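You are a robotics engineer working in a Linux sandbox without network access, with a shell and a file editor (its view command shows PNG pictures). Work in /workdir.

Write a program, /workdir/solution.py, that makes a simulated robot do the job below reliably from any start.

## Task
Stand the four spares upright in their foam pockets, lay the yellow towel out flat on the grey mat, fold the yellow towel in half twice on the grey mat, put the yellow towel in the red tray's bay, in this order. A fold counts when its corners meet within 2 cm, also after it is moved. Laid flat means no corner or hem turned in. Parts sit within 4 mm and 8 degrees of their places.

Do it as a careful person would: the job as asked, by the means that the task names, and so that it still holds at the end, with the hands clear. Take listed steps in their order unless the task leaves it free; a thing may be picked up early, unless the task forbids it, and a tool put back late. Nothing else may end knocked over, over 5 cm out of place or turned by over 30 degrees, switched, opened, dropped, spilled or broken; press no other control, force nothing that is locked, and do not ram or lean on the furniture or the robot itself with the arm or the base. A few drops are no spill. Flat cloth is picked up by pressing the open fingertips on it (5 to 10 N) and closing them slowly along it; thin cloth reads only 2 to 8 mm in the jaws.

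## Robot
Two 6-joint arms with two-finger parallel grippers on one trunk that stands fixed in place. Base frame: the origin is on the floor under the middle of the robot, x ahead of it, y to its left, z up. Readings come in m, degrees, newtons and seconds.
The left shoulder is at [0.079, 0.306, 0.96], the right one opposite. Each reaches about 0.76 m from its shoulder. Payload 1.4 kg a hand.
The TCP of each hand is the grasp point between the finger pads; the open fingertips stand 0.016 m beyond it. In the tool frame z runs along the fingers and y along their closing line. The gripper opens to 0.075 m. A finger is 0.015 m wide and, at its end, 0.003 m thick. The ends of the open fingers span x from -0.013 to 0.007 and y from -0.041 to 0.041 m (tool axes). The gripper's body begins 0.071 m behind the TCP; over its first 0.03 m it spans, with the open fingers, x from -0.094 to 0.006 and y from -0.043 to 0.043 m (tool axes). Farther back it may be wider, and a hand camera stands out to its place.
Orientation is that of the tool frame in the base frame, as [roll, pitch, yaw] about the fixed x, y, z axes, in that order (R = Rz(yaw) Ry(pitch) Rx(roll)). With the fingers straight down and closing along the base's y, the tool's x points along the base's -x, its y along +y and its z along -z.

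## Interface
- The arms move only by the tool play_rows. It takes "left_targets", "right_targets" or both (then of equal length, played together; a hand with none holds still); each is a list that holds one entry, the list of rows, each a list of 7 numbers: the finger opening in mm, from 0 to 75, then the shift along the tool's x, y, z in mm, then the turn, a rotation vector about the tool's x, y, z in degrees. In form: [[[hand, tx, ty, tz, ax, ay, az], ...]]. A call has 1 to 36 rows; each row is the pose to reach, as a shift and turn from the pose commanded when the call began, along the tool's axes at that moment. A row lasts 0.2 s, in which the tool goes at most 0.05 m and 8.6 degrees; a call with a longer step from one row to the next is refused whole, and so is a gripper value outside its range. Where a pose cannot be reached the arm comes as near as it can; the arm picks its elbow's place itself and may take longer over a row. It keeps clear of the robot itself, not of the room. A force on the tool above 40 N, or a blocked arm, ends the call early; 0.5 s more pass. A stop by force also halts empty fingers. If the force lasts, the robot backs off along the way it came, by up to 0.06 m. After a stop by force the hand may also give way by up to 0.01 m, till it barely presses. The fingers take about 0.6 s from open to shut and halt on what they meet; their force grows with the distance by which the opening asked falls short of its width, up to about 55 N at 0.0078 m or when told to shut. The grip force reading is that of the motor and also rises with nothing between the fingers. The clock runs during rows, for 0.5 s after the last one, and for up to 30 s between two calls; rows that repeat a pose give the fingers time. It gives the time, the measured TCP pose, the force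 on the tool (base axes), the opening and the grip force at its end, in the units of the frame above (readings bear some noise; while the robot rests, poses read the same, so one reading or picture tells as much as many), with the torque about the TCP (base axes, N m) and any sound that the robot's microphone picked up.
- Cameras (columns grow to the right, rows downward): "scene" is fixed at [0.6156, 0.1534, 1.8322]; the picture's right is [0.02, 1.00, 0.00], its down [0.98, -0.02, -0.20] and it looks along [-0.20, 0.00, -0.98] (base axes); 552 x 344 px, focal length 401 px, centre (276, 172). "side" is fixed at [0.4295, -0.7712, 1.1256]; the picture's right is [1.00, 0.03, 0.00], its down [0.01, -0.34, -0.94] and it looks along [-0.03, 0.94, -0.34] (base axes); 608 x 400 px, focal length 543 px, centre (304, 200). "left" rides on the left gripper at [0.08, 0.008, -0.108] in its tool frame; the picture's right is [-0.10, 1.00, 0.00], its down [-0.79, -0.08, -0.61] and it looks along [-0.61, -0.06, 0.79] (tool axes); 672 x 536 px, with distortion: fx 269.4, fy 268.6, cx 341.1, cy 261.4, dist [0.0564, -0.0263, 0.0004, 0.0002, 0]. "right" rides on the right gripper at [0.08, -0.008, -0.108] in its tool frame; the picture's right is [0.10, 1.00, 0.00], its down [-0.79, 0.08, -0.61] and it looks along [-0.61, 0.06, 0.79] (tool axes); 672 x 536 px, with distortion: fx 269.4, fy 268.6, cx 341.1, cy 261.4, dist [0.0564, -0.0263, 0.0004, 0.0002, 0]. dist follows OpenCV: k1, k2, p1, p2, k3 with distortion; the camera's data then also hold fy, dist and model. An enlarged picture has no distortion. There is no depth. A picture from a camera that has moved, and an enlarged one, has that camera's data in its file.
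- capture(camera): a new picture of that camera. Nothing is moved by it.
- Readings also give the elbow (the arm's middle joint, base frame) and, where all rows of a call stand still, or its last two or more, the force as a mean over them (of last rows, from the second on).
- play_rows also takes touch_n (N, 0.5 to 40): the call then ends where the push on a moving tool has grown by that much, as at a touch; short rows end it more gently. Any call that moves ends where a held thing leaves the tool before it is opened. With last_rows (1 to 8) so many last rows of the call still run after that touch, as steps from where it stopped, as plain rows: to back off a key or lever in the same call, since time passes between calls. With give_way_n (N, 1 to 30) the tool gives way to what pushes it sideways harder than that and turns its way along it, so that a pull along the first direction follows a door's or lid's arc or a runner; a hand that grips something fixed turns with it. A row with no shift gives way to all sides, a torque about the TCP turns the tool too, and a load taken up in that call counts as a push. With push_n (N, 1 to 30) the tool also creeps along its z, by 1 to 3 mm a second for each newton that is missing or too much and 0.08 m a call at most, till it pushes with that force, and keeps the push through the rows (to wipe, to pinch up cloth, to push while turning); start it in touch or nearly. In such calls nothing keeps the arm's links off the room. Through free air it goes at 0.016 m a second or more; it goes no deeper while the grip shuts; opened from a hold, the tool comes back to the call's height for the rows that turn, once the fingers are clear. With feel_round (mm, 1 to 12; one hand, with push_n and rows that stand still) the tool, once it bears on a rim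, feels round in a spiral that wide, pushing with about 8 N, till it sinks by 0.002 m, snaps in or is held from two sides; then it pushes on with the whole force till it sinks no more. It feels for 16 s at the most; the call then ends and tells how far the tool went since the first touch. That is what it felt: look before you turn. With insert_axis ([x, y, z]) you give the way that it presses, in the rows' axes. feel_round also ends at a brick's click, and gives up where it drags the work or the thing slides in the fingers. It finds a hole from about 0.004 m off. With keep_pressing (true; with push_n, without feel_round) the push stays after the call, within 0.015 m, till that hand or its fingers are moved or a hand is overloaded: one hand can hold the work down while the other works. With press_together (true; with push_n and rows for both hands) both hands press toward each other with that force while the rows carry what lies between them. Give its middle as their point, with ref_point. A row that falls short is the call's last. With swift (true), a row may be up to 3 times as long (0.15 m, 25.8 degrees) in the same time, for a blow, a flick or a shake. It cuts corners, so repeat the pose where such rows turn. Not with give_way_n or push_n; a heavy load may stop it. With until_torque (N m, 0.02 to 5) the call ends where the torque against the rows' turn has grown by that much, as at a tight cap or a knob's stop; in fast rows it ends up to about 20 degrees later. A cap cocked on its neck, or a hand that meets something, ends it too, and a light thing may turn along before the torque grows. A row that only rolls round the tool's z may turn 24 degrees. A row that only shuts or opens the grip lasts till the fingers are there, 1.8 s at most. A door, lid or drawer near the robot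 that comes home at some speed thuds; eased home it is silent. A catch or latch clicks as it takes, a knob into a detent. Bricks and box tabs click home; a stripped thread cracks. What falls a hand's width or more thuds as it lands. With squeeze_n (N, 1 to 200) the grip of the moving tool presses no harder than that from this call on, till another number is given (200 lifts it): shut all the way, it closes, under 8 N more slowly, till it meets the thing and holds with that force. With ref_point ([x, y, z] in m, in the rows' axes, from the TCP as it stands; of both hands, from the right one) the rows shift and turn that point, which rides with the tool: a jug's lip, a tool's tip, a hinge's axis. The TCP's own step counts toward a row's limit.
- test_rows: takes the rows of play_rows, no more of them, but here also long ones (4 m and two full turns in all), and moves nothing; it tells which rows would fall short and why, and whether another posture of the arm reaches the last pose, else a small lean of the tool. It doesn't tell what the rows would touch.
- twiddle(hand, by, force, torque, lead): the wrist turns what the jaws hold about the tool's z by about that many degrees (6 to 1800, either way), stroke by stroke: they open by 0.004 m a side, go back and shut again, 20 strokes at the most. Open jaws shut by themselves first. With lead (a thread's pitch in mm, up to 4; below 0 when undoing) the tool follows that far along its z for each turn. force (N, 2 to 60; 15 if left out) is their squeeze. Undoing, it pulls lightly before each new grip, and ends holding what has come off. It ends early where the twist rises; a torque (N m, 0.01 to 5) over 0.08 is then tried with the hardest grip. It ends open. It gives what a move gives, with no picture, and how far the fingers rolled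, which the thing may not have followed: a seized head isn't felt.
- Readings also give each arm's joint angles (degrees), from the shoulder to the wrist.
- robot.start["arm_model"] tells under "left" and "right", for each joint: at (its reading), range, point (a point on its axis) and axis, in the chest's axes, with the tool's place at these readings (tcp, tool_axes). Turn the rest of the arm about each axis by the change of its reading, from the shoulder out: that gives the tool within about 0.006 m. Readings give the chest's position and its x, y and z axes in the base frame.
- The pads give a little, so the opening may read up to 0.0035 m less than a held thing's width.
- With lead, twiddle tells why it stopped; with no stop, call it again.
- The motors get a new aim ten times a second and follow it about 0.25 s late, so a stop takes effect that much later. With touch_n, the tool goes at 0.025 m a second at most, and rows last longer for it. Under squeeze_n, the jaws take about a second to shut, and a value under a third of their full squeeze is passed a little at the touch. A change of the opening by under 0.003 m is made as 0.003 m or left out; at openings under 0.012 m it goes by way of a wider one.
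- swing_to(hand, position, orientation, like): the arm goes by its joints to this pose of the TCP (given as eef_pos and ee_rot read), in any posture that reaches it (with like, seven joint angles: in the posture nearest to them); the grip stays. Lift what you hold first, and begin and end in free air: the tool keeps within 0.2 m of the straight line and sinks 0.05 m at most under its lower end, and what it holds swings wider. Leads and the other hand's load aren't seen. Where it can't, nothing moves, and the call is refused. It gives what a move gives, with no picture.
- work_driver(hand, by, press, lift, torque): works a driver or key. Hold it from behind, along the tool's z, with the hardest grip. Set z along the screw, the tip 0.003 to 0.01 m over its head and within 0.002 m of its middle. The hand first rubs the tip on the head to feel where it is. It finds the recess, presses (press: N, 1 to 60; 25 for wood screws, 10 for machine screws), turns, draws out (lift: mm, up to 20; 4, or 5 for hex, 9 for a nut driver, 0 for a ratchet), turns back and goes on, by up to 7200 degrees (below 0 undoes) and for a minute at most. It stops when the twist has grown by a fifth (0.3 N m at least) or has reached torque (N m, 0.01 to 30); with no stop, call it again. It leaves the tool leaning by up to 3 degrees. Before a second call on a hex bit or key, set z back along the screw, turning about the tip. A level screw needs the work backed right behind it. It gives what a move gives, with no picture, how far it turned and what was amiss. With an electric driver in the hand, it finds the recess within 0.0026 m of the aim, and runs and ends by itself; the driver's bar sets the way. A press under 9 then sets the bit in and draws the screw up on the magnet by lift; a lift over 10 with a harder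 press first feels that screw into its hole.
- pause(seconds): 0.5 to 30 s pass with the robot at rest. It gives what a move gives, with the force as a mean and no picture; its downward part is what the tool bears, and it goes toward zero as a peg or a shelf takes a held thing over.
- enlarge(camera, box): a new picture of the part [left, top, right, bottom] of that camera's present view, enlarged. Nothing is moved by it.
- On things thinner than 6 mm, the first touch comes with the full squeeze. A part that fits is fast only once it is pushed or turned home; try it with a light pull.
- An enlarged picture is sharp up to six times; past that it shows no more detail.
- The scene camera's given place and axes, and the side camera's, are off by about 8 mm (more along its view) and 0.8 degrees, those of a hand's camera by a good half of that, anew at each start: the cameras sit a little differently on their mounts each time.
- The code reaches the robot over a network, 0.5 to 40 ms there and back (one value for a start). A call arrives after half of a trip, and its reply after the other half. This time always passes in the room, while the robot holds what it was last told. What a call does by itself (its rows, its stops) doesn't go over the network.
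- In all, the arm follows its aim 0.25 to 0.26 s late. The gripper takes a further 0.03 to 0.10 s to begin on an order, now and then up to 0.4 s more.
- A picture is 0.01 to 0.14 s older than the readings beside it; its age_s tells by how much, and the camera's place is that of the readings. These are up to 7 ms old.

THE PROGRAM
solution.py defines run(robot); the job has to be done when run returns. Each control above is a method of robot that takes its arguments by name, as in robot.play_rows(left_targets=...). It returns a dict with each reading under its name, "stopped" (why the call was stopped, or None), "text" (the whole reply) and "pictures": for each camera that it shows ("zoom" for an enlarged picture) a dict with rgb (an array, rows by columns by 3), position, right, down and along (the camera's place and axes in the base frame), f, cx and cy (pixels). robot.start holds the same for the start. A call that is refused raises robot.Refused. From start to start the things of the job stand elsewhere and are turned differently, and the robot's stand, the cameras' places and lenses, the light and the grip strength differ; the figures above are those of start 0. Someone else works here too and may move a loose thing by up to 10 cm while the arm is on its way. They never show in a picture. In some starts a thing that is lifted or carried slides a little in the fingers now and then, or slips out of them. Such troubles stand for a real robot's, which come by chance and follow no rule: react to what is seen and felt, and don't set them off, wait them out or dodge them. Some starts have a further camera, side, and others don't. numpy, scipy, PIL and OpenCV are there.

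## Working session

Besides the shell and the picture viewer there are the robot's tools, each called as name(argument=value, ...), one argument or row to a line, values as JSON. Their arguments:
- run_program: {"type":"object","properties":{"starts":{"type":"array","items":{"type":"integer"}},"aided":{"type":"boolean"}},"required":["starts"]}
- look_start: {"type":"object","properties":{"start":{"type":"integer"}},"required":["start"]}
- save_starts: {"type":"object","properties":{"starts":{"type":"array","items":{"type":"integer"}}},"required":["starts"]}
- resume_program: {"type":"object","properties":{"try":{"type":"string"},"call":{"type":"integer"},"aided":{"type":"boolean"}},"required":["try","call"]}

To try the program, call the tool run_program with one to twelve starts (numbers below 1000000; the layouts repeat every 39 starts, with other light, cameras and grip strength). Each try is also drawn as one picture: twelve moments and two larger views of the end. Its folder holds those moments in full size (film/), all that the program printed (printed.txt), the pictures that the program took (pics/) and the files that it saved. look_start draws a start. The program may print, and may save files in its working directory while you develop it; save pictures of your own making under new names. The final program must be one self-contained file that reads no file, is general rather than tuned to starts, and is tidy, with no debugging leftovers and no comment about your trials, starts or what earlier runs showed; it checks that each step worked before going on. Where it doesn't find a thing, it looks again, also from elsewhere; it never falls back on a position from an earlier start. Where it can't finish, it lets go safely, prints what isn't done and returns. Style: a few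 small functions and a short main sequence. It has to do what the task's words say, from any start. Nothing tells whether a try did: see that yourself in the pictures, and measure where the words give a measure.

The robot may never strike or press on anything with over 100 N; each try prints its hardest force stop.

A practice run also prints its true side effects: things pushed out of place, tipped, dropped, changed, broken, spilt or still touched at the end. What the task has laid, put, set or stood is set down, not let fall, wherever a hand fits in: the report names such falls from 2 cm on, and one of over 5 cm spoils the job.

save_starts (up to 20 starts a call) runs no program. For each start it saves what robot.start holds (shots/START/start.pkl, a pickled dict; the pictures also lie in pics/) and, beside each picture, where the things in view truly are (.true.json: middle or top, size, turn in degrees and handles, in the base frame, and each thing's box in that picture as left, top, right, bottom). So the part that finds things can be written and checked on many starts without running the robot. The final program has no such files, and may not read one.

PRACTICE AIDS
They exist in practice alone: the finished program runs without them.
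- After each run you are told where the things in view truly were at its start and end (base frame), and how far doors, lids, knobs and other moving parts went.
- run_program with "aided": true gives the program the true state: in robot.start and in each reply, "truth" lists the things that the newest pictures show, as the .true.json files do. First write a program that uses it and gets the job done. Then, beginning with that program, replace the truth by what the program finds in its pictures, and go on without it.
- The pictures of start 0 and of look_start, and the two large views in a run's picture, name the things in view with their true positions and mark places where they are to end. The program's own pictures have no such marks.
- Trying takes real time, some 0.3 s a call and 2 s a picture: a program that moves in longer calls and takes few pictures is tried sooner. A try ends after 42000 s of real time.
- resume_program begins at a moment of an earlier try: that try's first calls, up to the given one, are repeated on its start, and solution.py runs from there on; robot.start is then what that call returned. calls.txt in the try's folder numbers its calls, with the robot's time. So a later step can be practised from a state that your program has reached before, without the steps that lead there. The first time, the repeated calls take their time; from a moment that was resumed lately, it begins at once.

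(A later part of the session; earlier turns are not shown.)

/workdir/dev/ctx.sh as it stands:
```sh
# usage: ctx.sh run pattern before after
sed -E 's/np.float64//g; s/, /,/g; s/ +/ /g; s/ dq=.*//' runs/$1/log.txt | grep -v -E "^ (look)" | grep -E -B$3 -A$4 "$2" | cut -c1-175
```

```bash
cd /workdir; for k in 3 0 1 4 10 22; do echo "== $k"; grep -E "^(TRIAL|TROUBLE|STOP|END|plan)" runs/017_start$k/log.txt | sed -E 's/np.float64//g; s/ +/ /g; s/ price.*pick/ pick/; s/^plan/   plan/' | cut -c1-190 | uniq | grep -v "^   plan"; done
```

```text
== 3
TRIAL box BAD true 0.742 1 back 0.005 dip 0.005 over 0.004 lean 0.22 sq 20 dirtool 61 dirout -167 n 4 dz 3.3 off [ 1.2 4.1 -0.6] tilt 13.5 yaw 0.6 slip 13.3
TRIAL box ok true 0.741 0 back 0.003 dip 0.005 over 0.009 lean 0.22 sq 20 dirtool -118 dirout 13 n 4 dz 1.7 off [-0.9 1.3 -2.1] tilt 1.1 yaw -0.5 slip 1.3
TRIAL box BAD true 0.754 3 back 0.003 dip 0.003 over 0.009 lean 0.22 sq 20 dirtool 61 dirout -166 n 4 dz 15.7 off [-4.5 -3.8 11.9] tilt 2.1 yaw 1.1 slip 0.4
TRIAL box BAD true 0.741 0 back 0.005 dip 0.005 over 0.004 lean 0.22 sq 20 dirtool 61 dirout -167 n 4 dz 2.2 off [ 1.1 4. -1.4] tilt 16.4 yaw 0.9 slip 16.2
TRIAL box ok true 0.741 0 back 0.003 dip 0.005 over 0.004 lean 0.14 sq 20 dirtool -118 dirout 13 n 4 dz 1.2 off [-0.4 1.2 -2. ] tilt 1.4 yaw -0.7 slip 1.3
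TRIAL jar ok true 0.741 0 back 0.005 dip 0.003 over 0.009 lean 0.22 sq 30 dirtool 72 dirout 109 n 8 dz 3.2 off [ 2. 0.3 -0.7] tilt 0.4 yaw -44.4 slip 0.3
TRIAL jar ok true 0.741 0 back 0.005 dip 0.005 over 0.004 lean 0.22 sq 30 dirtool 117 dirout 64 n 8 dz 3.2 off [ 0.6 -0.4 -0.8] tilt 0.5 yaw -44.4 slip 0.5
TRIAL jar ok true 0.741 0 back 0.003 dip 0.003 over 0.009 lean 0.14 sq 30 dirtool 73 dirout 109 n 8 dz 3.0 off [ 2. 0.6 -0.7] tilt 0.8 yaw -44.7 slip 0.4
TRIAL jar ok true 0.741 1 back 0.003 dip 0.005 over 0.009 lean 0.14 sq 30 dirtool 28 dirout 154 n 8 dz 3.3 off [ 2. 0.2 -0.6] tilt 0.3 yaw -44.4 slip 0.4
TROUBLE 205.4 the fingers did not get round the solder reel
TRIAL capacitor ok true 0.741 0 back 0.005 dip 0.005 over 0.009 lean 0.22 sq 30 dirtool 89 dirout 85 n 8 dz 2.6 off [ 2.7 1.9 -3.7] tilt 1.4 yaw -0.3 slip 1.0
TRIAL capacitor ok true 0.741 0 back 0.005 dip 0.005 over 0.009 lean 0.22 sq 30 dirtool 134 dirout 40 n 8 dz 1.9 off [ 1.7 2.1 -2.3] tilt 2.0 yaw 0.4 slip 2.0
TRIAL capacitor BAD true 0.755 1 back 0.003 dip 0.003 over 0.009 lean 0.22 sq 30 dirtool -135 dirout -49 n 8 dz 16.3 off [-2.2 -4.5 12.8] tilt 0.7 yaw 0.7 slip 0.3
TRIAL capacitor BAD true 0.754 1 back 0.005 dip 0.003 over 0.004 lean 0.22 sq 30 dirtool -135 dirout -50 n 8 dz 16.2 off [-1.5 2.6 11.7] tilt 1.0 yaw 0.1 slip 0.0
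TRIAL capacitor BAD true 0.755 0 back 0.003 dip 0.003 over 0.004 lean 0.22 sq 30 dirtool 1 dirout 175 n 8 dz 17.9 off [ 3.8 -0.8 11.9] tilt 0.5 yaw -0.4 slip 0.7
TRIAL capacitor BAD true 0.741 1 back 0.005 dip 0.005 over 0.004 lean 0.22 sq 30 dirtool 2 dirout 175 n 8 dz 4.6 off [ 3.7 1.8 -2.3] tilt 1.5 yaw -0.9 slip 1.4
TRIAL capacitor BAD true 0.741 0 back 0.003 dip 0.005 over 0.004 lean 0.14 sq 30 dirtool 81 dirout 100 n 8 dz 3.6 off [ 4.5 1.1 -3.6] tilt 2.3 yaw -15.6 slip 2.3
TRIAL capacitor BAD true 0.755 1 back 0.003 dip 0.003 over 0.004 lean 0.22 sq 30 dirtool -55 dirout -125 n 8 dz 16.0 off [ 1.1 2.1 13.4] tilt 0.9 yaw -14.8 slip 0.2
TRIAL capacitor BAD true 0.741 0 back 0.005 dip 0.003 over 0.004 lean 0.14 sq 30 dirtool 36 dirout 146 n 8 dz 3.5 off [ 4.7 1.2 -4. ] tilt 2.0 yaw -15.6 slip 1.7
TRIAL capacitor BAD true 0.755 1 back 0.005 dip 0.003 over 0.004 lean 0.22 sq 30 dirtool 37 dirout 146 n 8 dz 16.5 off [ 2.5 -1.1 14. ] tilt 1.0 yaw -16.4 slip 0.2
TRIAL capacitor BAD true 0.755 1 back 0.005 dip 0.003 over 0.009 lean 0.14 sq 30 dirtool 125 dirout 55 n 8 dz 14.2 off [ 0.4 4.5 12.7] tilt 0.7 yaw -15.0 slip 0.3
TRIAL capacitor ok true 0.741 0 back 0.005 dip 0.005 over 0.009 lean 0.22 sq 30 dirtool -54 dirout -124 n 8 dz 3.3 off [ 3.3 1.9 -2.5] tilt 2.5 yaw -14.2 slip 2.2
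TRIAL reel ok true 0.741 1 back 0.005 dip 0.005 over 0.004 lean 0.14 sq 30 dirtool 17 dirout 161 n 8 dz 1.9 off [ 2.8 1.4 -2.1] tilt 1.5 yaw -15.4 slip 1.0
TRIAL reel BAD true 0.755 0 back 0.003 dip 0.003 over 0.004 lean 0.22 sq 30 dirtool -29 dirout -154 n 8 dz 15.8 off [ 2.4 2.9 12.9] tilt 1.0 yaw -14.3 slip 0.3
TRIAL reel ok true 0.741 1 back 0.003 dip 0.003 over 0.009 lean 0.14 sq 30 dirtool 152 dirout 41 n 8 dz 3.0 off [ 0.4 0.7 -1.1] tilt 0.4 yaw -30.3 slip 0.7
TRIAL reel ok true 0.741 1 back 0.005 dip 0.005 over 0.009 lean 0.14 sq 30 dirtool 107 dirout 71 n 8 dz 3.0 off [ 0.2 0.8 -1.6] tilt 1.2 yaw -15.4 slip 1.0
END 471.0
== 0
TRIAL box ok true 0.741 0 back 0.003 dip 0.003 over 0.004 lean 0.14 sq 20 dirtool 152 dirout 5 n 4 dz 2.7 off [ 1.8 -0.6 -2.3] tilt 0.8 yaw 0.7 slip 0.8
TRIAL box ok true 0.741 0 back 0.005 dip 0.005 over 0.009 lean 0.14 sq 20 dirtool -152 dirout -52 n 4 dz 2.5 off [ 0.8 0.6 -1.8] tilt 0.8 yaw -1.3 slip 0.5
TRIAL box ok true 0.741 0 back 0.005 dip 0.005 over 0.009 lean 0.14 sq 20 dirtool 152 dirout 5 n 4 dz 2.7 off [ 1.6 -0.2 -2.2] tilt 0.9 yaw 0.4 slip 1.0
TRIAL box ok true 0.741 0 back 0.003 dip 0.003 over 0.004 lean 0.14 sq 20 dirtool 29 dirout 128 n 4 dz 2.0 off [ 1.6 -0.8 -2.2] tilt 1.1 yaw 0.6 slip 0.7
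TRIAL jar ok true 0.741 0 back 0.005 dip 0.003 over 0.009 lean 0.14 sq 30 dirtool 65 dirout 118 n 8 dz 3.5 off [ 1.9 0.6 -0.8] tilt 0.6 yaw -29.7 slip 0.1
TRIAL jar ok true 0.741 1 back 0.003 dip 0.003 over 0.009 lean 0.14 sq 30 dirtool 154 dirout 28 n 8 dz 3.9 off [ 0.3 0.5 -0.6] tilt 0.3 yaw -29.4 slip 0.7
TRIAL jar BAD true 0.749 9 back 0.003 dip 0.003 over 0.004 lean 0.22 sq 30 dirtool -162 dirout -17 n 8 dz 13.7 off [ 0.9 0.8 10.5] tilt 7.9 yaw -30.4 slip 7.6
TRIAL jar BAD true 0.754 1 back 0.005 dip 0.005 over 0.004 lean 0.22 sq 30 dirtool 20 dirout 163 n 8 dz 17.6 off [ 8.3 1.6 13.7] tilt 1.9 yaw -29.3 slip 0.2
TRIAL jar ok true 0.743 1 back 0.003 dip 0.005 over 0.009 lean 0.22 sq 30 dirtool -72 dirout -107 n 8 dz 5.8 off [ 0.3 -0. 2.2] tilt 0.3 yaw -30.7 slip 0.0
TRIAL reel BAD true 0.755 0 back 0.003 dip 0.005 over 0.004 lean 0.14 sq 30 dirtool -29 dirout -144 n 8 dz 15.5 off [ 1.7 1.1 13.1] tilt 0.1 yaw -29.1 slip 0.7
TRIAL reel ok true 0.741 0 back 0.003 dip 0.005 over 0.009 lean 0.14 sq 30 dirtool -29 dirout -144 n 8 dz 2.2 off [ 1.8 2.1 -1.8] tilt 1.8 yaw -29.2 slip 0.9
TRIAL reel ok true 0.741 0 back 0.005 dip 0.005 over 0.009 lean 0.14 sq 30 dirtool 108 dirout 81 n 8 dz 2.0 off [-0. 1.7 -1.8] tilt 1.3 yaw -30.5 slip 1.0
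TRIAL reel ok true 0.741 1 back 0.003 dip 0.003 over 0.004 lean 0.14 sq 30 dirtool 153 dirout 36 n 8 dz 2.8 off [-0.2 1.3 -1.1] tilt 1.3 yaw -30.6 slip 1.7
TRIAL capacitor ok true 0.741 0 back 0.003 dip 0.005 over 0.009 lean 0.22 sq 30 dirtool -158 dirout -29 n 8 dz 3.5 off [ 1. -1.1 0.9] tilt 3.4 yaw 15.9 slip 3.8
TRIAL capacitor BAD true 0.755 1 back 0.003 dip 0.003 over 0.009 lean 0.22 sq 30 dirtool -68 dirout -103 n 8 dz 13.5 off [-3.9 -4.8 14.3] tilt 1.0 yaw 1.0 slip 1.2
TRIAL capacitor BAD true 0.755 1 back 0.005 dip 0.005 over 0.004 lean 0.22 sq 30 dirtool 23 dirout 151 n 8 dz 18.9 off [ 2.6 -0.2 13.5] tilt 1.5 yaw 14.3 slip 1.8
TRIAL capacitor BAD true 0.741 1 back 0.003 dip 0.005 over 0.009 lean 0.22 sq 30 dirtool -23 dirout -164 n 8 dz 6.0 off [ 3.8 2.8 -3.3] tilt 3.3 yaw 15.6 slip 3.1
TRIAL capacitor ok true 0.741 0 back 0.005 dip 0.005 over 0.009 lean 0.14 sq 30 dirtool -158 dirout -29 n 8 dz 3.3 off [ 2.9 -1.2 0.6] tilt 3.7 yaw 15.4 slip 3.8
END 353.7
== 1
TRIAL box ok true 0.755 1 back 0.003 dip 0.005 over 0.009 lean 0.14 sq 200 dirtool -63 dirout -42 n 4 dz 7.6 off [ 3.9 -0.1 4. ] tilt 3.2 yaw 1.0 slip 3.8
TRIAL box ok true 0.755 3 back 0.003 dip 0.005 over 0.009 lean 0.14 sq 200 dirtool 62 dirout -165 n 4 dz 9.7 off [-1.1 -1.7 4.2] tilt 3.7 yaw 0.3 slip 4.4
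TRIAL box ok true 0.754 2 back 0.003 dip 0.003 over 0.004 lean 0.14 sq 200 dirtool 61 dirout -166 n 4 dz 6.2 off [-1.4 2. 1.8] tilt 1.7 yaw 0.1 slip 1.7
TRIAL box ok true 0.754 2 back 0.003 dip 0.005 over 0.004 lean 0.14 sq 200 dirtool 61 dirout -166 n 4 dz 6.2 off [0.2 1.3 2.1] tilt 0.6 yaw 1.8 slip 0.5
TRIAL jar BAD true 0.755 0 back 0.005 dip 0.003 over 0.004 lean 0.22 sq 200 dirtool 59 dirout 125 n 8 dz 16.8 off [ 3.6 -0.8 13. ] tilt 0.8 yaw -29.1 slip 0.1
TRIAL jar ok true 0.742 1 back 0.005 dip 0.005 over 0.004 lean 0.22 sq 200 dirtool -122 dirout -56 n 8 dz 4.5 off [0.3 0.8 1.2] tilt 0.4 yaw -30.3 slip 0.4
TRIAL jar ok true 0.742 1 back 0.003 dip 0.005 over 0.009 lean 0.22 sq 200 dirtool -78 dirout -100 n 8 dz 4.4 off [0.9 0. 1.2] tilt 0.3 yaw -30.4 slip 0.4
TRIAL jar BAD true 0.754 2 back 0.005 dip 0.003 over 0.004 lean 0.22 sq 200 dirtool 148 dirout 34 n 8 dz 16.8 off [ 0.5 -0.9 12.6] tilt 1.0 yaw -29.1 slip 0.1
TRIAL jar ok true 0.743 1 back 0.005 dip 0.005 over 0.004 lean 0.22 sq 200 dirtool -78 dirout -101 n 8 dz 4.7 off [0.4 0.1 1.1] tilt 0.5 yaw -30.8 slip 0.6
TRIAL reel ok true 0.741 0 back 0.003 dip 0.003 over 0.004 lean 0.22 sq 200 dirtool 129 dirout 71 n 8 dz 2.7 off [ 1.2 0.7 -1.2] tilt 1.2 yaw 29.4 slip 0.9
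TRIAL reel ok true 0.741 0 back 0.005 dip 0.003 over 0.009 lean 0.14 sq 200 dirtool -97 dirout -64 n 8 dz 2.3 off [ 0.3 0.6 -1.4] tilt 1.6 yaw 30.7 slip 1.2
TRIAL reel ok true 0.741 0 back 0.005 dip 0.005 over 0.004 lean 0.14 sq 200 dirtool 129 dirout 71 n 8 dz 2.4 off [ 0.9 0.1 -0.9] tilt 0.5 yaw 29.5 slip 0.4
TRIAL reel ok true 0.741 1 back 0.005 dip 0.005 over 0.009 lean 0.14 sq 200 dirtool 39 dirout 161 n 8 dz 1.7 off [ 1.7 1.3 -1.2] tilt 0.7 yaw 29.5 slip 0.7
STOP stopped in row 7 (left hand): the held thing left the tool; the commanded pose is now the measured one
TROUBLE 283.2 the capacitor is not in the fingers
TRIAL box BAD true 0.765 90 back 0.003 dip 0.005 over 0.009 lean 0.14 sq 200 dirtool 72 dirout 13 n 4 dz 6.9 off [ 4.1 10.5 13.3] tilt 16.9 yaw -1.3 slip 16.1
TRIAL box ok true 0.75 69 back 0.005 dip 0.005 over 0.004 lean 0.22 sq 200 dirtool 64 dirout 15 n 4 dz -2.9 off [-0.9 -2.1 -8.3] tilt 2.1 yaw -1.1 slip 1.3
TRIAL box BAD true 0.753 68 back 0.003 dip 0.003 over 0.004 lean 0.22 sq 200 dirtool 63 dirout -168 n 2 dz -2.5 off [ 2.3 4.7 -5.5] tilt 1.8 yaw -1.2 slip 0.6
TRIAL box BAD true 0.753 69 back 0.005 dip 0.005 over 0.009 lean 0.22 sq 200 dirtool 63 dirout -168 n 2 dz -2.5 off [ 3.2 5.3 -5.4] tilt 2.2 yaw -1.2 slip 0.9
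TRIAL box BAD true 0.755 71 back 0.005 dip 0.003 over 0.004 lean 0.22 sq 200 dirtool 64 dirout -168 n 2 dz -1.5 off [ 1.1 4.2 -4. ] tilt 2.5 yaw -1.1 slip 1.1
TRIAL box BAD true 0.766 90 back 0.003 dip 0.005 over 0.004 lean 0.22 sq 200 dirtool -71 dirout 138 n 4 dz 7.6 off [ 4.8 -1.2 4. ] tilt 1.7 yaw -0.9 slip 0.1
TROUBLE 403.5 there is no place for the crimp box as it is held
TRIAL reel ok true 0.741 2 back 0.005 dip 0.005 over 0.004 lean 0.22 sq 200 dirtool -76 dirout -109 n 8 dz 2.1 off [ 0.6 0.7 -1.3] tilt 0.8 yaw -30.9 slip 0.6
TRIAL reel ok true 0.741 1 back 0.003 dip 0.003 over 0.004 lean 0.22 sq 200 dirtool 60 dirout 131 n 8 dz 1.4 off [ 2. 1.6 -1.8] tilt 1.8 yaw -14.2 slip 1.3
TRIAL reel ok true 0.741 1 back 0.003 dip 0.003 over 0.009 lean 0.22 sq 200 dirtool -121 dirout -49 n 8 dz 2.5 off [ 2.1 2.1 -1.9] tilt 1.8 yaw -15.7 slip 1.8
TRIAL reel BAD true 0.754 1 back 0.005 dip 0.005 over 0.004 lean 0.22 sq 200 dirtool 60 dirout 131 n 8 dz 13.7 off [2.3 3.2 8.7] tilt 1.7 yaw -14.4 slip 0.9
TRIAL reel BAD true 0.754 2 back 0.005 dip 0.005 over 0.004 lean 0.22 sq 200 dirtool 150 dirout 41 n 8 dz 15.0 off [1.2 2.6 8.1] tilt 1.3 yaw -14.6 slip 1.2
TRIAL reel ok true 0.741 0 back 0.003 dip 0.005 over 0.009 lean 0.22 sq 200 dirtool -166 dirout -4 n 8 dz 0.2 off [ 0.5 1.2 -1.9] tilt 1.9 yaw -15.4 slip 2.0
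END 476.4
== 4
TRIAL box BAD true 0.741 0 back 0.003 dip 0.005 over 0.009 lean 0.14 sq 20 dirtool 118 dirout 137 n 4 dz 1.4 off [ 1.4 2.9 -1.1] tilt 18.6 yaw -0.5 slip 18.0
TRIAL box BAD true 0.751 9 back 0.003 dip 0.005 over 0.009 lean 0.14 sq 20 dirtool 118 dirout 137 n 4 dz 9.8 off [-1.3 1.1 10.4] tilt 8.3 yaw -1.3 slip 8.1
TRIAL box ok true 0.742 0 back 0.003 dip 0.005 over 0.004 lean 0.22 sq 20 dirtool -118 dirout 15 n 4 dz 2.1 off [ 0.9 1. -1.8] tilt 2.1 yaw -0.9 slip 1.7
TRIAL box ok true 0.742 0 back 0.003 dip 0.005 over 0.004 lean 0.22 sq 20 dirtool 62 dirout -165 n 4 dz 3.1 off [ 0.8 2.4 -1.9] tilt 2.0 yaw 0.3 slip 1.8
TRIAL jar BAD true 0.753 3 back 0.003 dip 0.003 over 0.009 lean 0.14 sq 30 dirtool -140 dirout -41 n 8 dz 15.5 off [ 0.7 -2.4 14.4] tilt 2.0 yaw -29.7 slip 1.8
TRIAL jar ok true 0.744 1 back 0.005 dip 0.003 over 0.009 lean 0.22 sq 30 dirtool 85 dirout 93 n 8 dz 7.3 off [ 0.1 -0.2 3.4] tilt 0.4 yaw -30.8 slip 0.7
TRIAL jar ok true 0.744 1 back 0.003 dip 0.003 over 0.004 lean 0.14 sq 30 dirtool 85 dirout 94 n 8 dz 7.9 off [ 0.5 -1.4 3.9] tilt 0.4 yaw -30.5 slip 0.4
TRIAL jar ok true 0.744 1 back 0.003 dip 0.003 over 0.004 lean 0.14 sq 30 dirtool -7 dirout -176 n 8 dz 8.0 off [0.7 0.8 4. ] tilt 0.9 yaw -29.4 slip 0.6
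STOP stopped in row 11 (right hand): the held thing left the tool; the commanded pose is now the measured one
TROUBLE 227.9 the solder reel is not in the fingers
STOP stopped in row 5 (right hand): the held thing left the tool; the commanded pose is now the measured one
TROUBLE 277.6 the capacitor is not in the fingers
TRIAL reel ok true 0.741 0 back 0.003 dip 0.005 over 0.009 lean 0.22 sq 30 dirtool -135 dirout -21 n 8 dz 4.2 off [-0.6 1.1 -0.3] tilt 1.0 yaw -75.6 slip 1.5
TRIAL reel ok true 0.741 1 back 0.003 dip 0.005 over 0.004 lean 0.14 sq 30 dirtool -90 dirout -66 n 8 dz 2.4 off [-0.1 2.4 -1.1] tilt 1.7 yaw -75.7 slip 1.3
TRIAL reel ok true 0.741 1 back 0.005 dip 0.005 over 0.004 lean 0.14 sq 30 dirtool 91 dirout 83 n 8 dz 2.7 off [ 1.2 -0.2 -0.8] tilt 0.6 yaw -75.6 slip 0.5
TRIAL reel ok true 0.741 1 back 0.003 dip 0.005 over 0.004 lean 0.14 sq 30 dirtool -0 dirout -171 n 8 dz 2.3 off [ 1.1 2.6 -1.3] tilt 1.9 yaw -89.3 slip 1.6
TROUBLE 328.7 the capacitor cannot be taken where it lies
TROUBLE 334.2 the crimp box cannot be taken where it lies
TRIAL reel ok true 0.741 0 back 0.003 dip 0.005 over 0.004 lean 0.14 sq 30 dirtool 130 dirout 69 n 8 dz 2.9 off [ 0.9 1.9 -2.5] tilt 0.9 yaw 29.4 slip 0.8
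TRIAL reel ok true 0.741 0 back 0.005 dip 0.005 over 0.009 lean 0.14 sq 30 dirtool -140 dirout -21 n 8 dz 1.7 off [ 0.2 1.3 -1.9] tilt 2.1 yaw 30.6 slip 2.6
TRIAL reel ok true 0.741 1 back 0.003 dip 0.003 over 0.004 lean 0.22 sq 30 dirtool -140 dirout -36 n 7 dz 2.2 off [ 0.4 1.2 -1.9] tilt 0.9 yaw 45.5 slip 0.9
TRIAL reel ok true 0.741 1 back 0.003 dip 0.005 over 0.004 lean 0.22 sq 30 dirtool -95 dirout -81 n 7 dz 1.9 off [ 0.2 1.6 -1.8] tilt 1.3 yaw 45.8 slip 1.3
TROUBLE 392.0 the crimp box cannot be taken where it lies
TROUBLE 395.2 the capacitor cannot be taken where it lies
TRIAL reel ok true 0.741 1 back 0.005 dip 0.003 over 0.009 lean 0.22 sq 30 dirtool -71 dirout -96 n 8 dz 1.8 off [ 1. 3.4 -3.7] tilt 1.6 yaw -74.3 slip 1.4
TRIAL reel BAD true 0.754 2 back 0.005 dip 0.003 over 0.009 lean 0.14 sq 30 dirtool 20 dirout 174 n 8 dz 14.3 off [-3. -0.2 8.8] tilt 0.4 yaw -76.0 slip 1.4
TRIAL reel BAD true 0.753 4 back 0.005 dip 0.005 over 0.009 lean 0.22 sq 30 dirtool 20 dirout 174 n 8 dz 13.3 off [0.7 2.6 8.8] tilt 1.7 yaw -75.4 slip 2.3
TRIAL reel BAD true 0.754 1 back 0.003 dip 0.003 over 0.009 lean 0.14 sq 30 dirtool 65 dirout 128 n 8 dz 14.7 off [-1.1 3.4 10. ] tilt 0.7 yaw -75.7 slip 0.6
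TRIAL reel BAD true 0.751 6 back 0.003 dip 0.003 over 0.004 lean 0.14 sq 30 dirtool 20 dirout 174 n 8 dz 13.1 off [1.2 3.3 7.8] tilt 3.7 yaw -75.3 slip 4.1
TRIAL reel ok true 0.741 1 back 0.005 dip 0.005 over 0.009 lean 0.22 sq 30 dirtool 154 dirout 54 n 8 dz 3.0 off [ 0.9 3.3 -2.7] tilt 0.8 yaw -89.2 slip 0.5
END 473.7
== 10
TRIAL box ok true 0.755 1 back 0.005 dip 0.003 over 0.009 lean 0.14 sq 200 dirtool 118 dirout 139 n 4 dz 8.3 off [-0.3 1. 4.7] tilt 0.2 yaw -0.4 slip 0.3
TRIAL box ok true 0.755 1 back 0.003 dip 0.005 over 0.004 lean 0.22 sq 200 dirtool -62 dirout -40 n 4 dz 9.0 off [0.7 0.2 4.7] tilt 0.7 yaw 0.6 slip 0.2
TRIAL box ok true 0.755 1 back 0.005 dip 0.005 over 0.004 lean 0.22 sq 200 dirtool 61 dirout -164 n 4 dz 8.3 off [-2.6 1.4 4.2] tilt 0.1 yaw 1.5 slip 0.5
TRIAL box ok true 0.755 0 back 0.005 dip 0.005 over 0.009 lean 0.14 sq 200 dirtool 60 dirout -163 n 4 dz 8.4 off [-2.5 -2. 3.9] tilt 0.6 yaw 1.8 slip 0.7
TRIAL jar BAD true 0.755 0 back 0.005 dip 0.005 over 0.004 lean 0.22 sq 200 dirtool 4 dirout 173 n 8 dz 16.8 off [ 5.3 1.4 12.8] tilt 0.9 yaw 29.4 slip 0.4
TRIAL jar ok true 0.741 0 back 0.005 dip 0.005 over 0.009 lean 0.14 sq 200 dirtool 50 dirout 127 n 8 dz 2.1 off [ 2.5 0.3 -1.2] tilt 0.8 yaw 29.2 slip 0.3
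TRIAL jar ok true 0.741 0 back 0.003 dip 0.003 over 0.009 lean 0.14 sq 200 dirtool -86 dirout -98 n 8 dz 2.1 off [ 0.6 1.2 -1. ] tilt 0.6 yaw 30.9 slip 0.4
TRIAL jar ok true 0.741 1 back 0.005 dip 0.005 over 0.004 lean 0.22 sq 200 dirtool -86 dirout -98 n 8 dz 3.0 off [ 0.4 1. -1.1] tilt 0.4 yaw 30.8 slip 0.3
TRIAL reel BAD true 0.754 1 back 0.003 dip 0.005 over 0.004 lean 0.22 sq 200 dirtool 94 dirout 120 n 8 dz 15.2 off [ 1.7 0.4 12.8] tilt 0.8 yaw -15.4 slip 0.3
TRIAL reel BAD true 0.754 2 back 0.003 dip 0.003 over 0.009 lean 0.22 sq 200 dirtool 3 dirout -150 n 8 dz 15.8 off [-0.2 -1.1 12. ] tilt 0.6 yaw -14.4 slip 0.5
TRIAL reel ok true 0.741 1 back 0.005 dip 0.003 over 0.004 lean 0.14 sq 200 dirtool -175 dirout 30 n 8 dz 3.5 off [-0.3 -0.1 -0.5] tilt 0.5 yaw -15.8 slip 0.2
TRIAL reel BAD true 0.754 1 back 0.003 dip 0.003 over 0.004 lean 0.22 sq 200 dirtool 94 dirout 120 n 8 dz 15.8 off [ 2.5 -0.2 12.7] tilt 1.1 yaw -15.4 slip 0.1
TRIAL reel ok true 0.741 1 back 0.005 dip 0.005 over 0.009 lean 0.22 sq 200 dirtool -41 dirout -105 n 8 dz 2.2 off [-0.3 1.7 -0.8] tilt 0.4 yaw -14.4 slip 0.3
TRIAL capacitor ok true 0.741 1 back 0.003 dip 0.003 over 0.004 lean 0.22 sq 200 dirtool 94 dirout 86 n 8 dz 5.2 off [ 2.7 2.8 -3. ] tilt 1.6 yaw 88.1 slip 1.6
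TRIAL capacitor BAD true 0.741 0 back 0.005 dip 0.005 over 0.009 lean 0.22 sq 200 dirtool -179 dirout -4 n 8 dz 3.5 off [ 3.4 2.5 -3.5] tilt 1.4 yaw 89.2 slip 1.7
TRIAL capacitor BAD true 0.741 0 back 0.003 dip 0.003 over 0.009 lean 0.14 sq 200 dirtool 137 dirout 41 n 8 dz 3.2 off [ 0. 1.1 -10. ] tilt 12.1 yaw 77.9 slip 12.1
TRIAL capacitor BAD true 0.755 3 back 0.003 dip 0.005 over 0.009 lean 0.14 sq 200 dirtool -89 dirout -93 n 8 dz 10.9 off [-0.3 -7.4 10. ] tilt 3.6 yaw 86.5 slip 3.6
TRIAL capacitor ok true 0.741 1 back 0.003 dip 0.005 over 0.004 lean 0.14 sq 200 dirtool -44 dirout -139 n 8 dz 1.8 off [0.5 1.1 0. ] tilt 1.4 yaw 88.5 slip 1.1
TROUBLE 356.6 the crimp box cannot be taken where it lies
TRIAL reel BAD true 0.754 2 back 0.003 dip 0.003 over 0.009 lean 0.22 sq 200 dirtool -4 dirout -165 n 8 dz 15.6 off [-1.5 -1.7 12. ] tilt 0.5 yaw 89.5 slip 0.6
TRIAL reel ok true 0.741 1 back 0.003 dip 0.003 over 0.009 lean 0.22 sq 200 dirtool 177 dirout 15 n 8 dz 4.2 off [ 1. 0.3 -1. ] tilt 0.4 yaw 89.2 slip 1.0
TRIAL reel ok true 0.741 1 back 0.005 dip 0.003 over 0.004 lean 0.14 sq 200 dirtool 86 dirout 105 n 8 dz 3.3 off [ 0.1 0.1 -0.9] tilt 0.3 yaw 89.6 slip 0.2
TRIAL reel ok true 0.741 1 back 0.005 dip 0.005 over 0.004 lean 0.14 sq 200 dirtool 131 dirout 60 n 8 dz 3.2 off [ 0.1 0.1 -0.9] tilt 0.3 yaw 89.5 slip 0.6
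TROUBLE 404.0 the crimp box cannot be taken where it lies
TROUBLE 407.5 the crimp box cannot be taken where it lies
TRIAL reel BAD true 0.754 2 back 0.003 dip 0.005 over 0.004 lean 0.22 sq 200 dirtool -11 dirout -150 n 8 dz 15.3 off [-1.8 0.2 12. ] tilt 0.3 yaw -59.3 slip 0.3
TRIAL reel ok true 0.741 1 back 0.005 dip 0.005 over 0.009 lean 0.22 sq 200 dirtool -10 dirout -150 n 8 dz 2.1 off [ 0.7 2.5 -1.1] tilt 0.5 yaw -59.7 slip 0.4
TRIAL reel ok true 0.741 1 back 0.003 dip 0.005 over 0.004 lean 0.14 sq 200 dirtool 170 dirout 30 n 8 dz 3.3 off [-0. 0.4 -0.9] tilt 0.5 yaw -60.6 slip 0.9
TRIAL reel ok true 0.741 1 back 0.005 dip 0.005 over 0.009 lean 0.14 sq 200 dirtool -101 dirout -60 n 8 dz 3.0 off [ 1.1 2.4 -1.2] tilt 0.9 yaw -59.5 slip 1.0
END 462.5
== 22
TRIAL box ok true 0.745 0 back 0.005 dip 0.005 over 0.004 lean 0.22 sq 20 dirtool 28 dirout 135 n 4 dz 6.2 off [2.4 0.2 1.5] tilt 0.6 yaw -0.6 slip 0.3
TRIAL box ok true 0.744 0 back 0.005 dip 0.005 over 0.004 lean 0.22 sq 20 dirtool 152 dirout 12 n 4 dz 5.3 off [ 0.8 -0.6 1.6] tilt 0.3 yaw -0.6 slip 0.4
TRIAL box ok true 0.745 0 back 0.005 dip 0.005 over 0.004 lean 0.14 sq 20 dirtool -153 dirout -44 n 4 dz 6.3 off [1.8 0.8 1.7] tilt 0.7 yaw 0.9 slip 0.5
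TRIAL box ok true 0.744 0 back 0.005 dip 0.003 over 0.004 lean 0.22 sq 20 dirtool 152 dirout 12 n 4 dz 5.5 off [0.9 0.3 1.5] tilt 0.3 yaw -0.5 slip 0.2
TROUBLE 123.2 the flux jar is not where it was seen
TRIAL capacitor BAD true 0.741 0 back 0.003 dip 0.005 over 0.009 lean 0.22 sq 30 dirtool 164 dirout 10 n 8 dz 2.9 off [ 1.4 0.8 -8.8] tilt 11.2 yaw 58.5 slip 11.2
TRIAL capacitor BAD true 0.741 3 back 0.005 dip 0.005 over 0.004 lean 0.14 sq 30 dirtool -62 dirout -125 n 8 dz 3.3 off [ 2.6 0.9 -8.9] tilt 12.4 yaw 56.9 slip 13.4
TRIAL capacitor BAD true 0.754 1 back 0.003 dip 0.003 over 0.009 lean 0.22 sq 30 dirtool 164 dirout 10 n 8 dz 15.3 off [ 1.2 0.1 13.7] tilt 1.0 yaw 61.0 slip 1.2
TRIAL capacitor BAD true 0.755 1 back 0.005 dip 0.003 over 0.004 lean 0.14 sq 30 dirtool -18 dirout -170 n 8 dz 17.4 off [ 1.8 -0.1 13.5] tilt 0.3 yaw 59.8 slip 0.2
TRIAL capacitor ok true 0.741 0 back 0.005 dip 0.003 over 0.009 lean 0.22 sq 30 dirtool 162 dirout 25 n 8 dz 2.3 off [ 2.1 0.7 -5.5] tilt 3.8 yaw 75.2 slip 3.4
TROUBLE 248.3 the fingers did not get round the flux jar
TRIAL jar ok true 0.741 0 back 0.003 dip 0.005 over 0.009 lean 0.14 sq 30 dirtool -55 dirout -131 n 8 dz 3.4 off [ 2. 1.4 -1. ] tilt 0.9 yaw -28.8 slip 0.4
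TRIAL jar ok true 0.741 0 back 0.005 dip 0.005 over 0.004 lean 0.14 sq 30 dirtool -10 dirout -176 n 8 dz 3.4 off [ 2. 1.3 -0.9] tilt 1.0 yaw -29.0 slip 0.5
TRIAL jar BAD true 0.754 1 back 0.003 dip 0.003 over 0.004 lean 0.22 sq 30 dirtool 81 dirout 94 n 8 dz 16.8 off [ 0.9 -0.2 12.7] tilt 0.4 yaw -30.3 slip 0.1
TRIAL jar ok true 0.741 0 back 0.005 dip 0.003 over 0.009 lean 0.14 sq 30 dirtool 81 dirout 94 n 8 dz 2.5 off [ 0.8 0.1 -1.1] tilt 0.6 yaw -30.9 slip 0.5
TROUBLE 351.0 the solder reel did not get to its pocket
TRIAL reel ok true 0.741 1 back 0.003 dip 0.005 over 0.004 lean 0.14 sq 30 dirtool 85 dirout 101 n 8 dz 3.8 off [ 0.3 0. -1.1] tilt 0.4 yaw -44.6 slip 0.3
TRIAL reel BAD true 0.754 2 back 0.005 dip 0.003 over 0.009 lean 0.22 sq 30 dirtool -6 dirout -168 n 8 dz 15.8 off [-2. -2. 11.3] tilt 0.6 yaw -45.7 slip 0.4
TRIAL reel ok true 0.741 1 back 0.003 dip 0.005 over 0.004 lean 0.22 sq 30 dirtool 85 dirout 101 n 8 dz 3.4 off [ 0.4 0.4 -1.1] tilt 0.3 yaw -44.4 slip 0.4
TRIAL reel ok true 0.741 0 back 0.003 dip 0.005 over 0.004 lean 0.22 sq 30 dirtool -96 dirout -78 n 8 dz 1.9 off [-0.2 0.2 -1.1] tilt 0.5 yaw -45.6 slip 0.1
END 434.5
```

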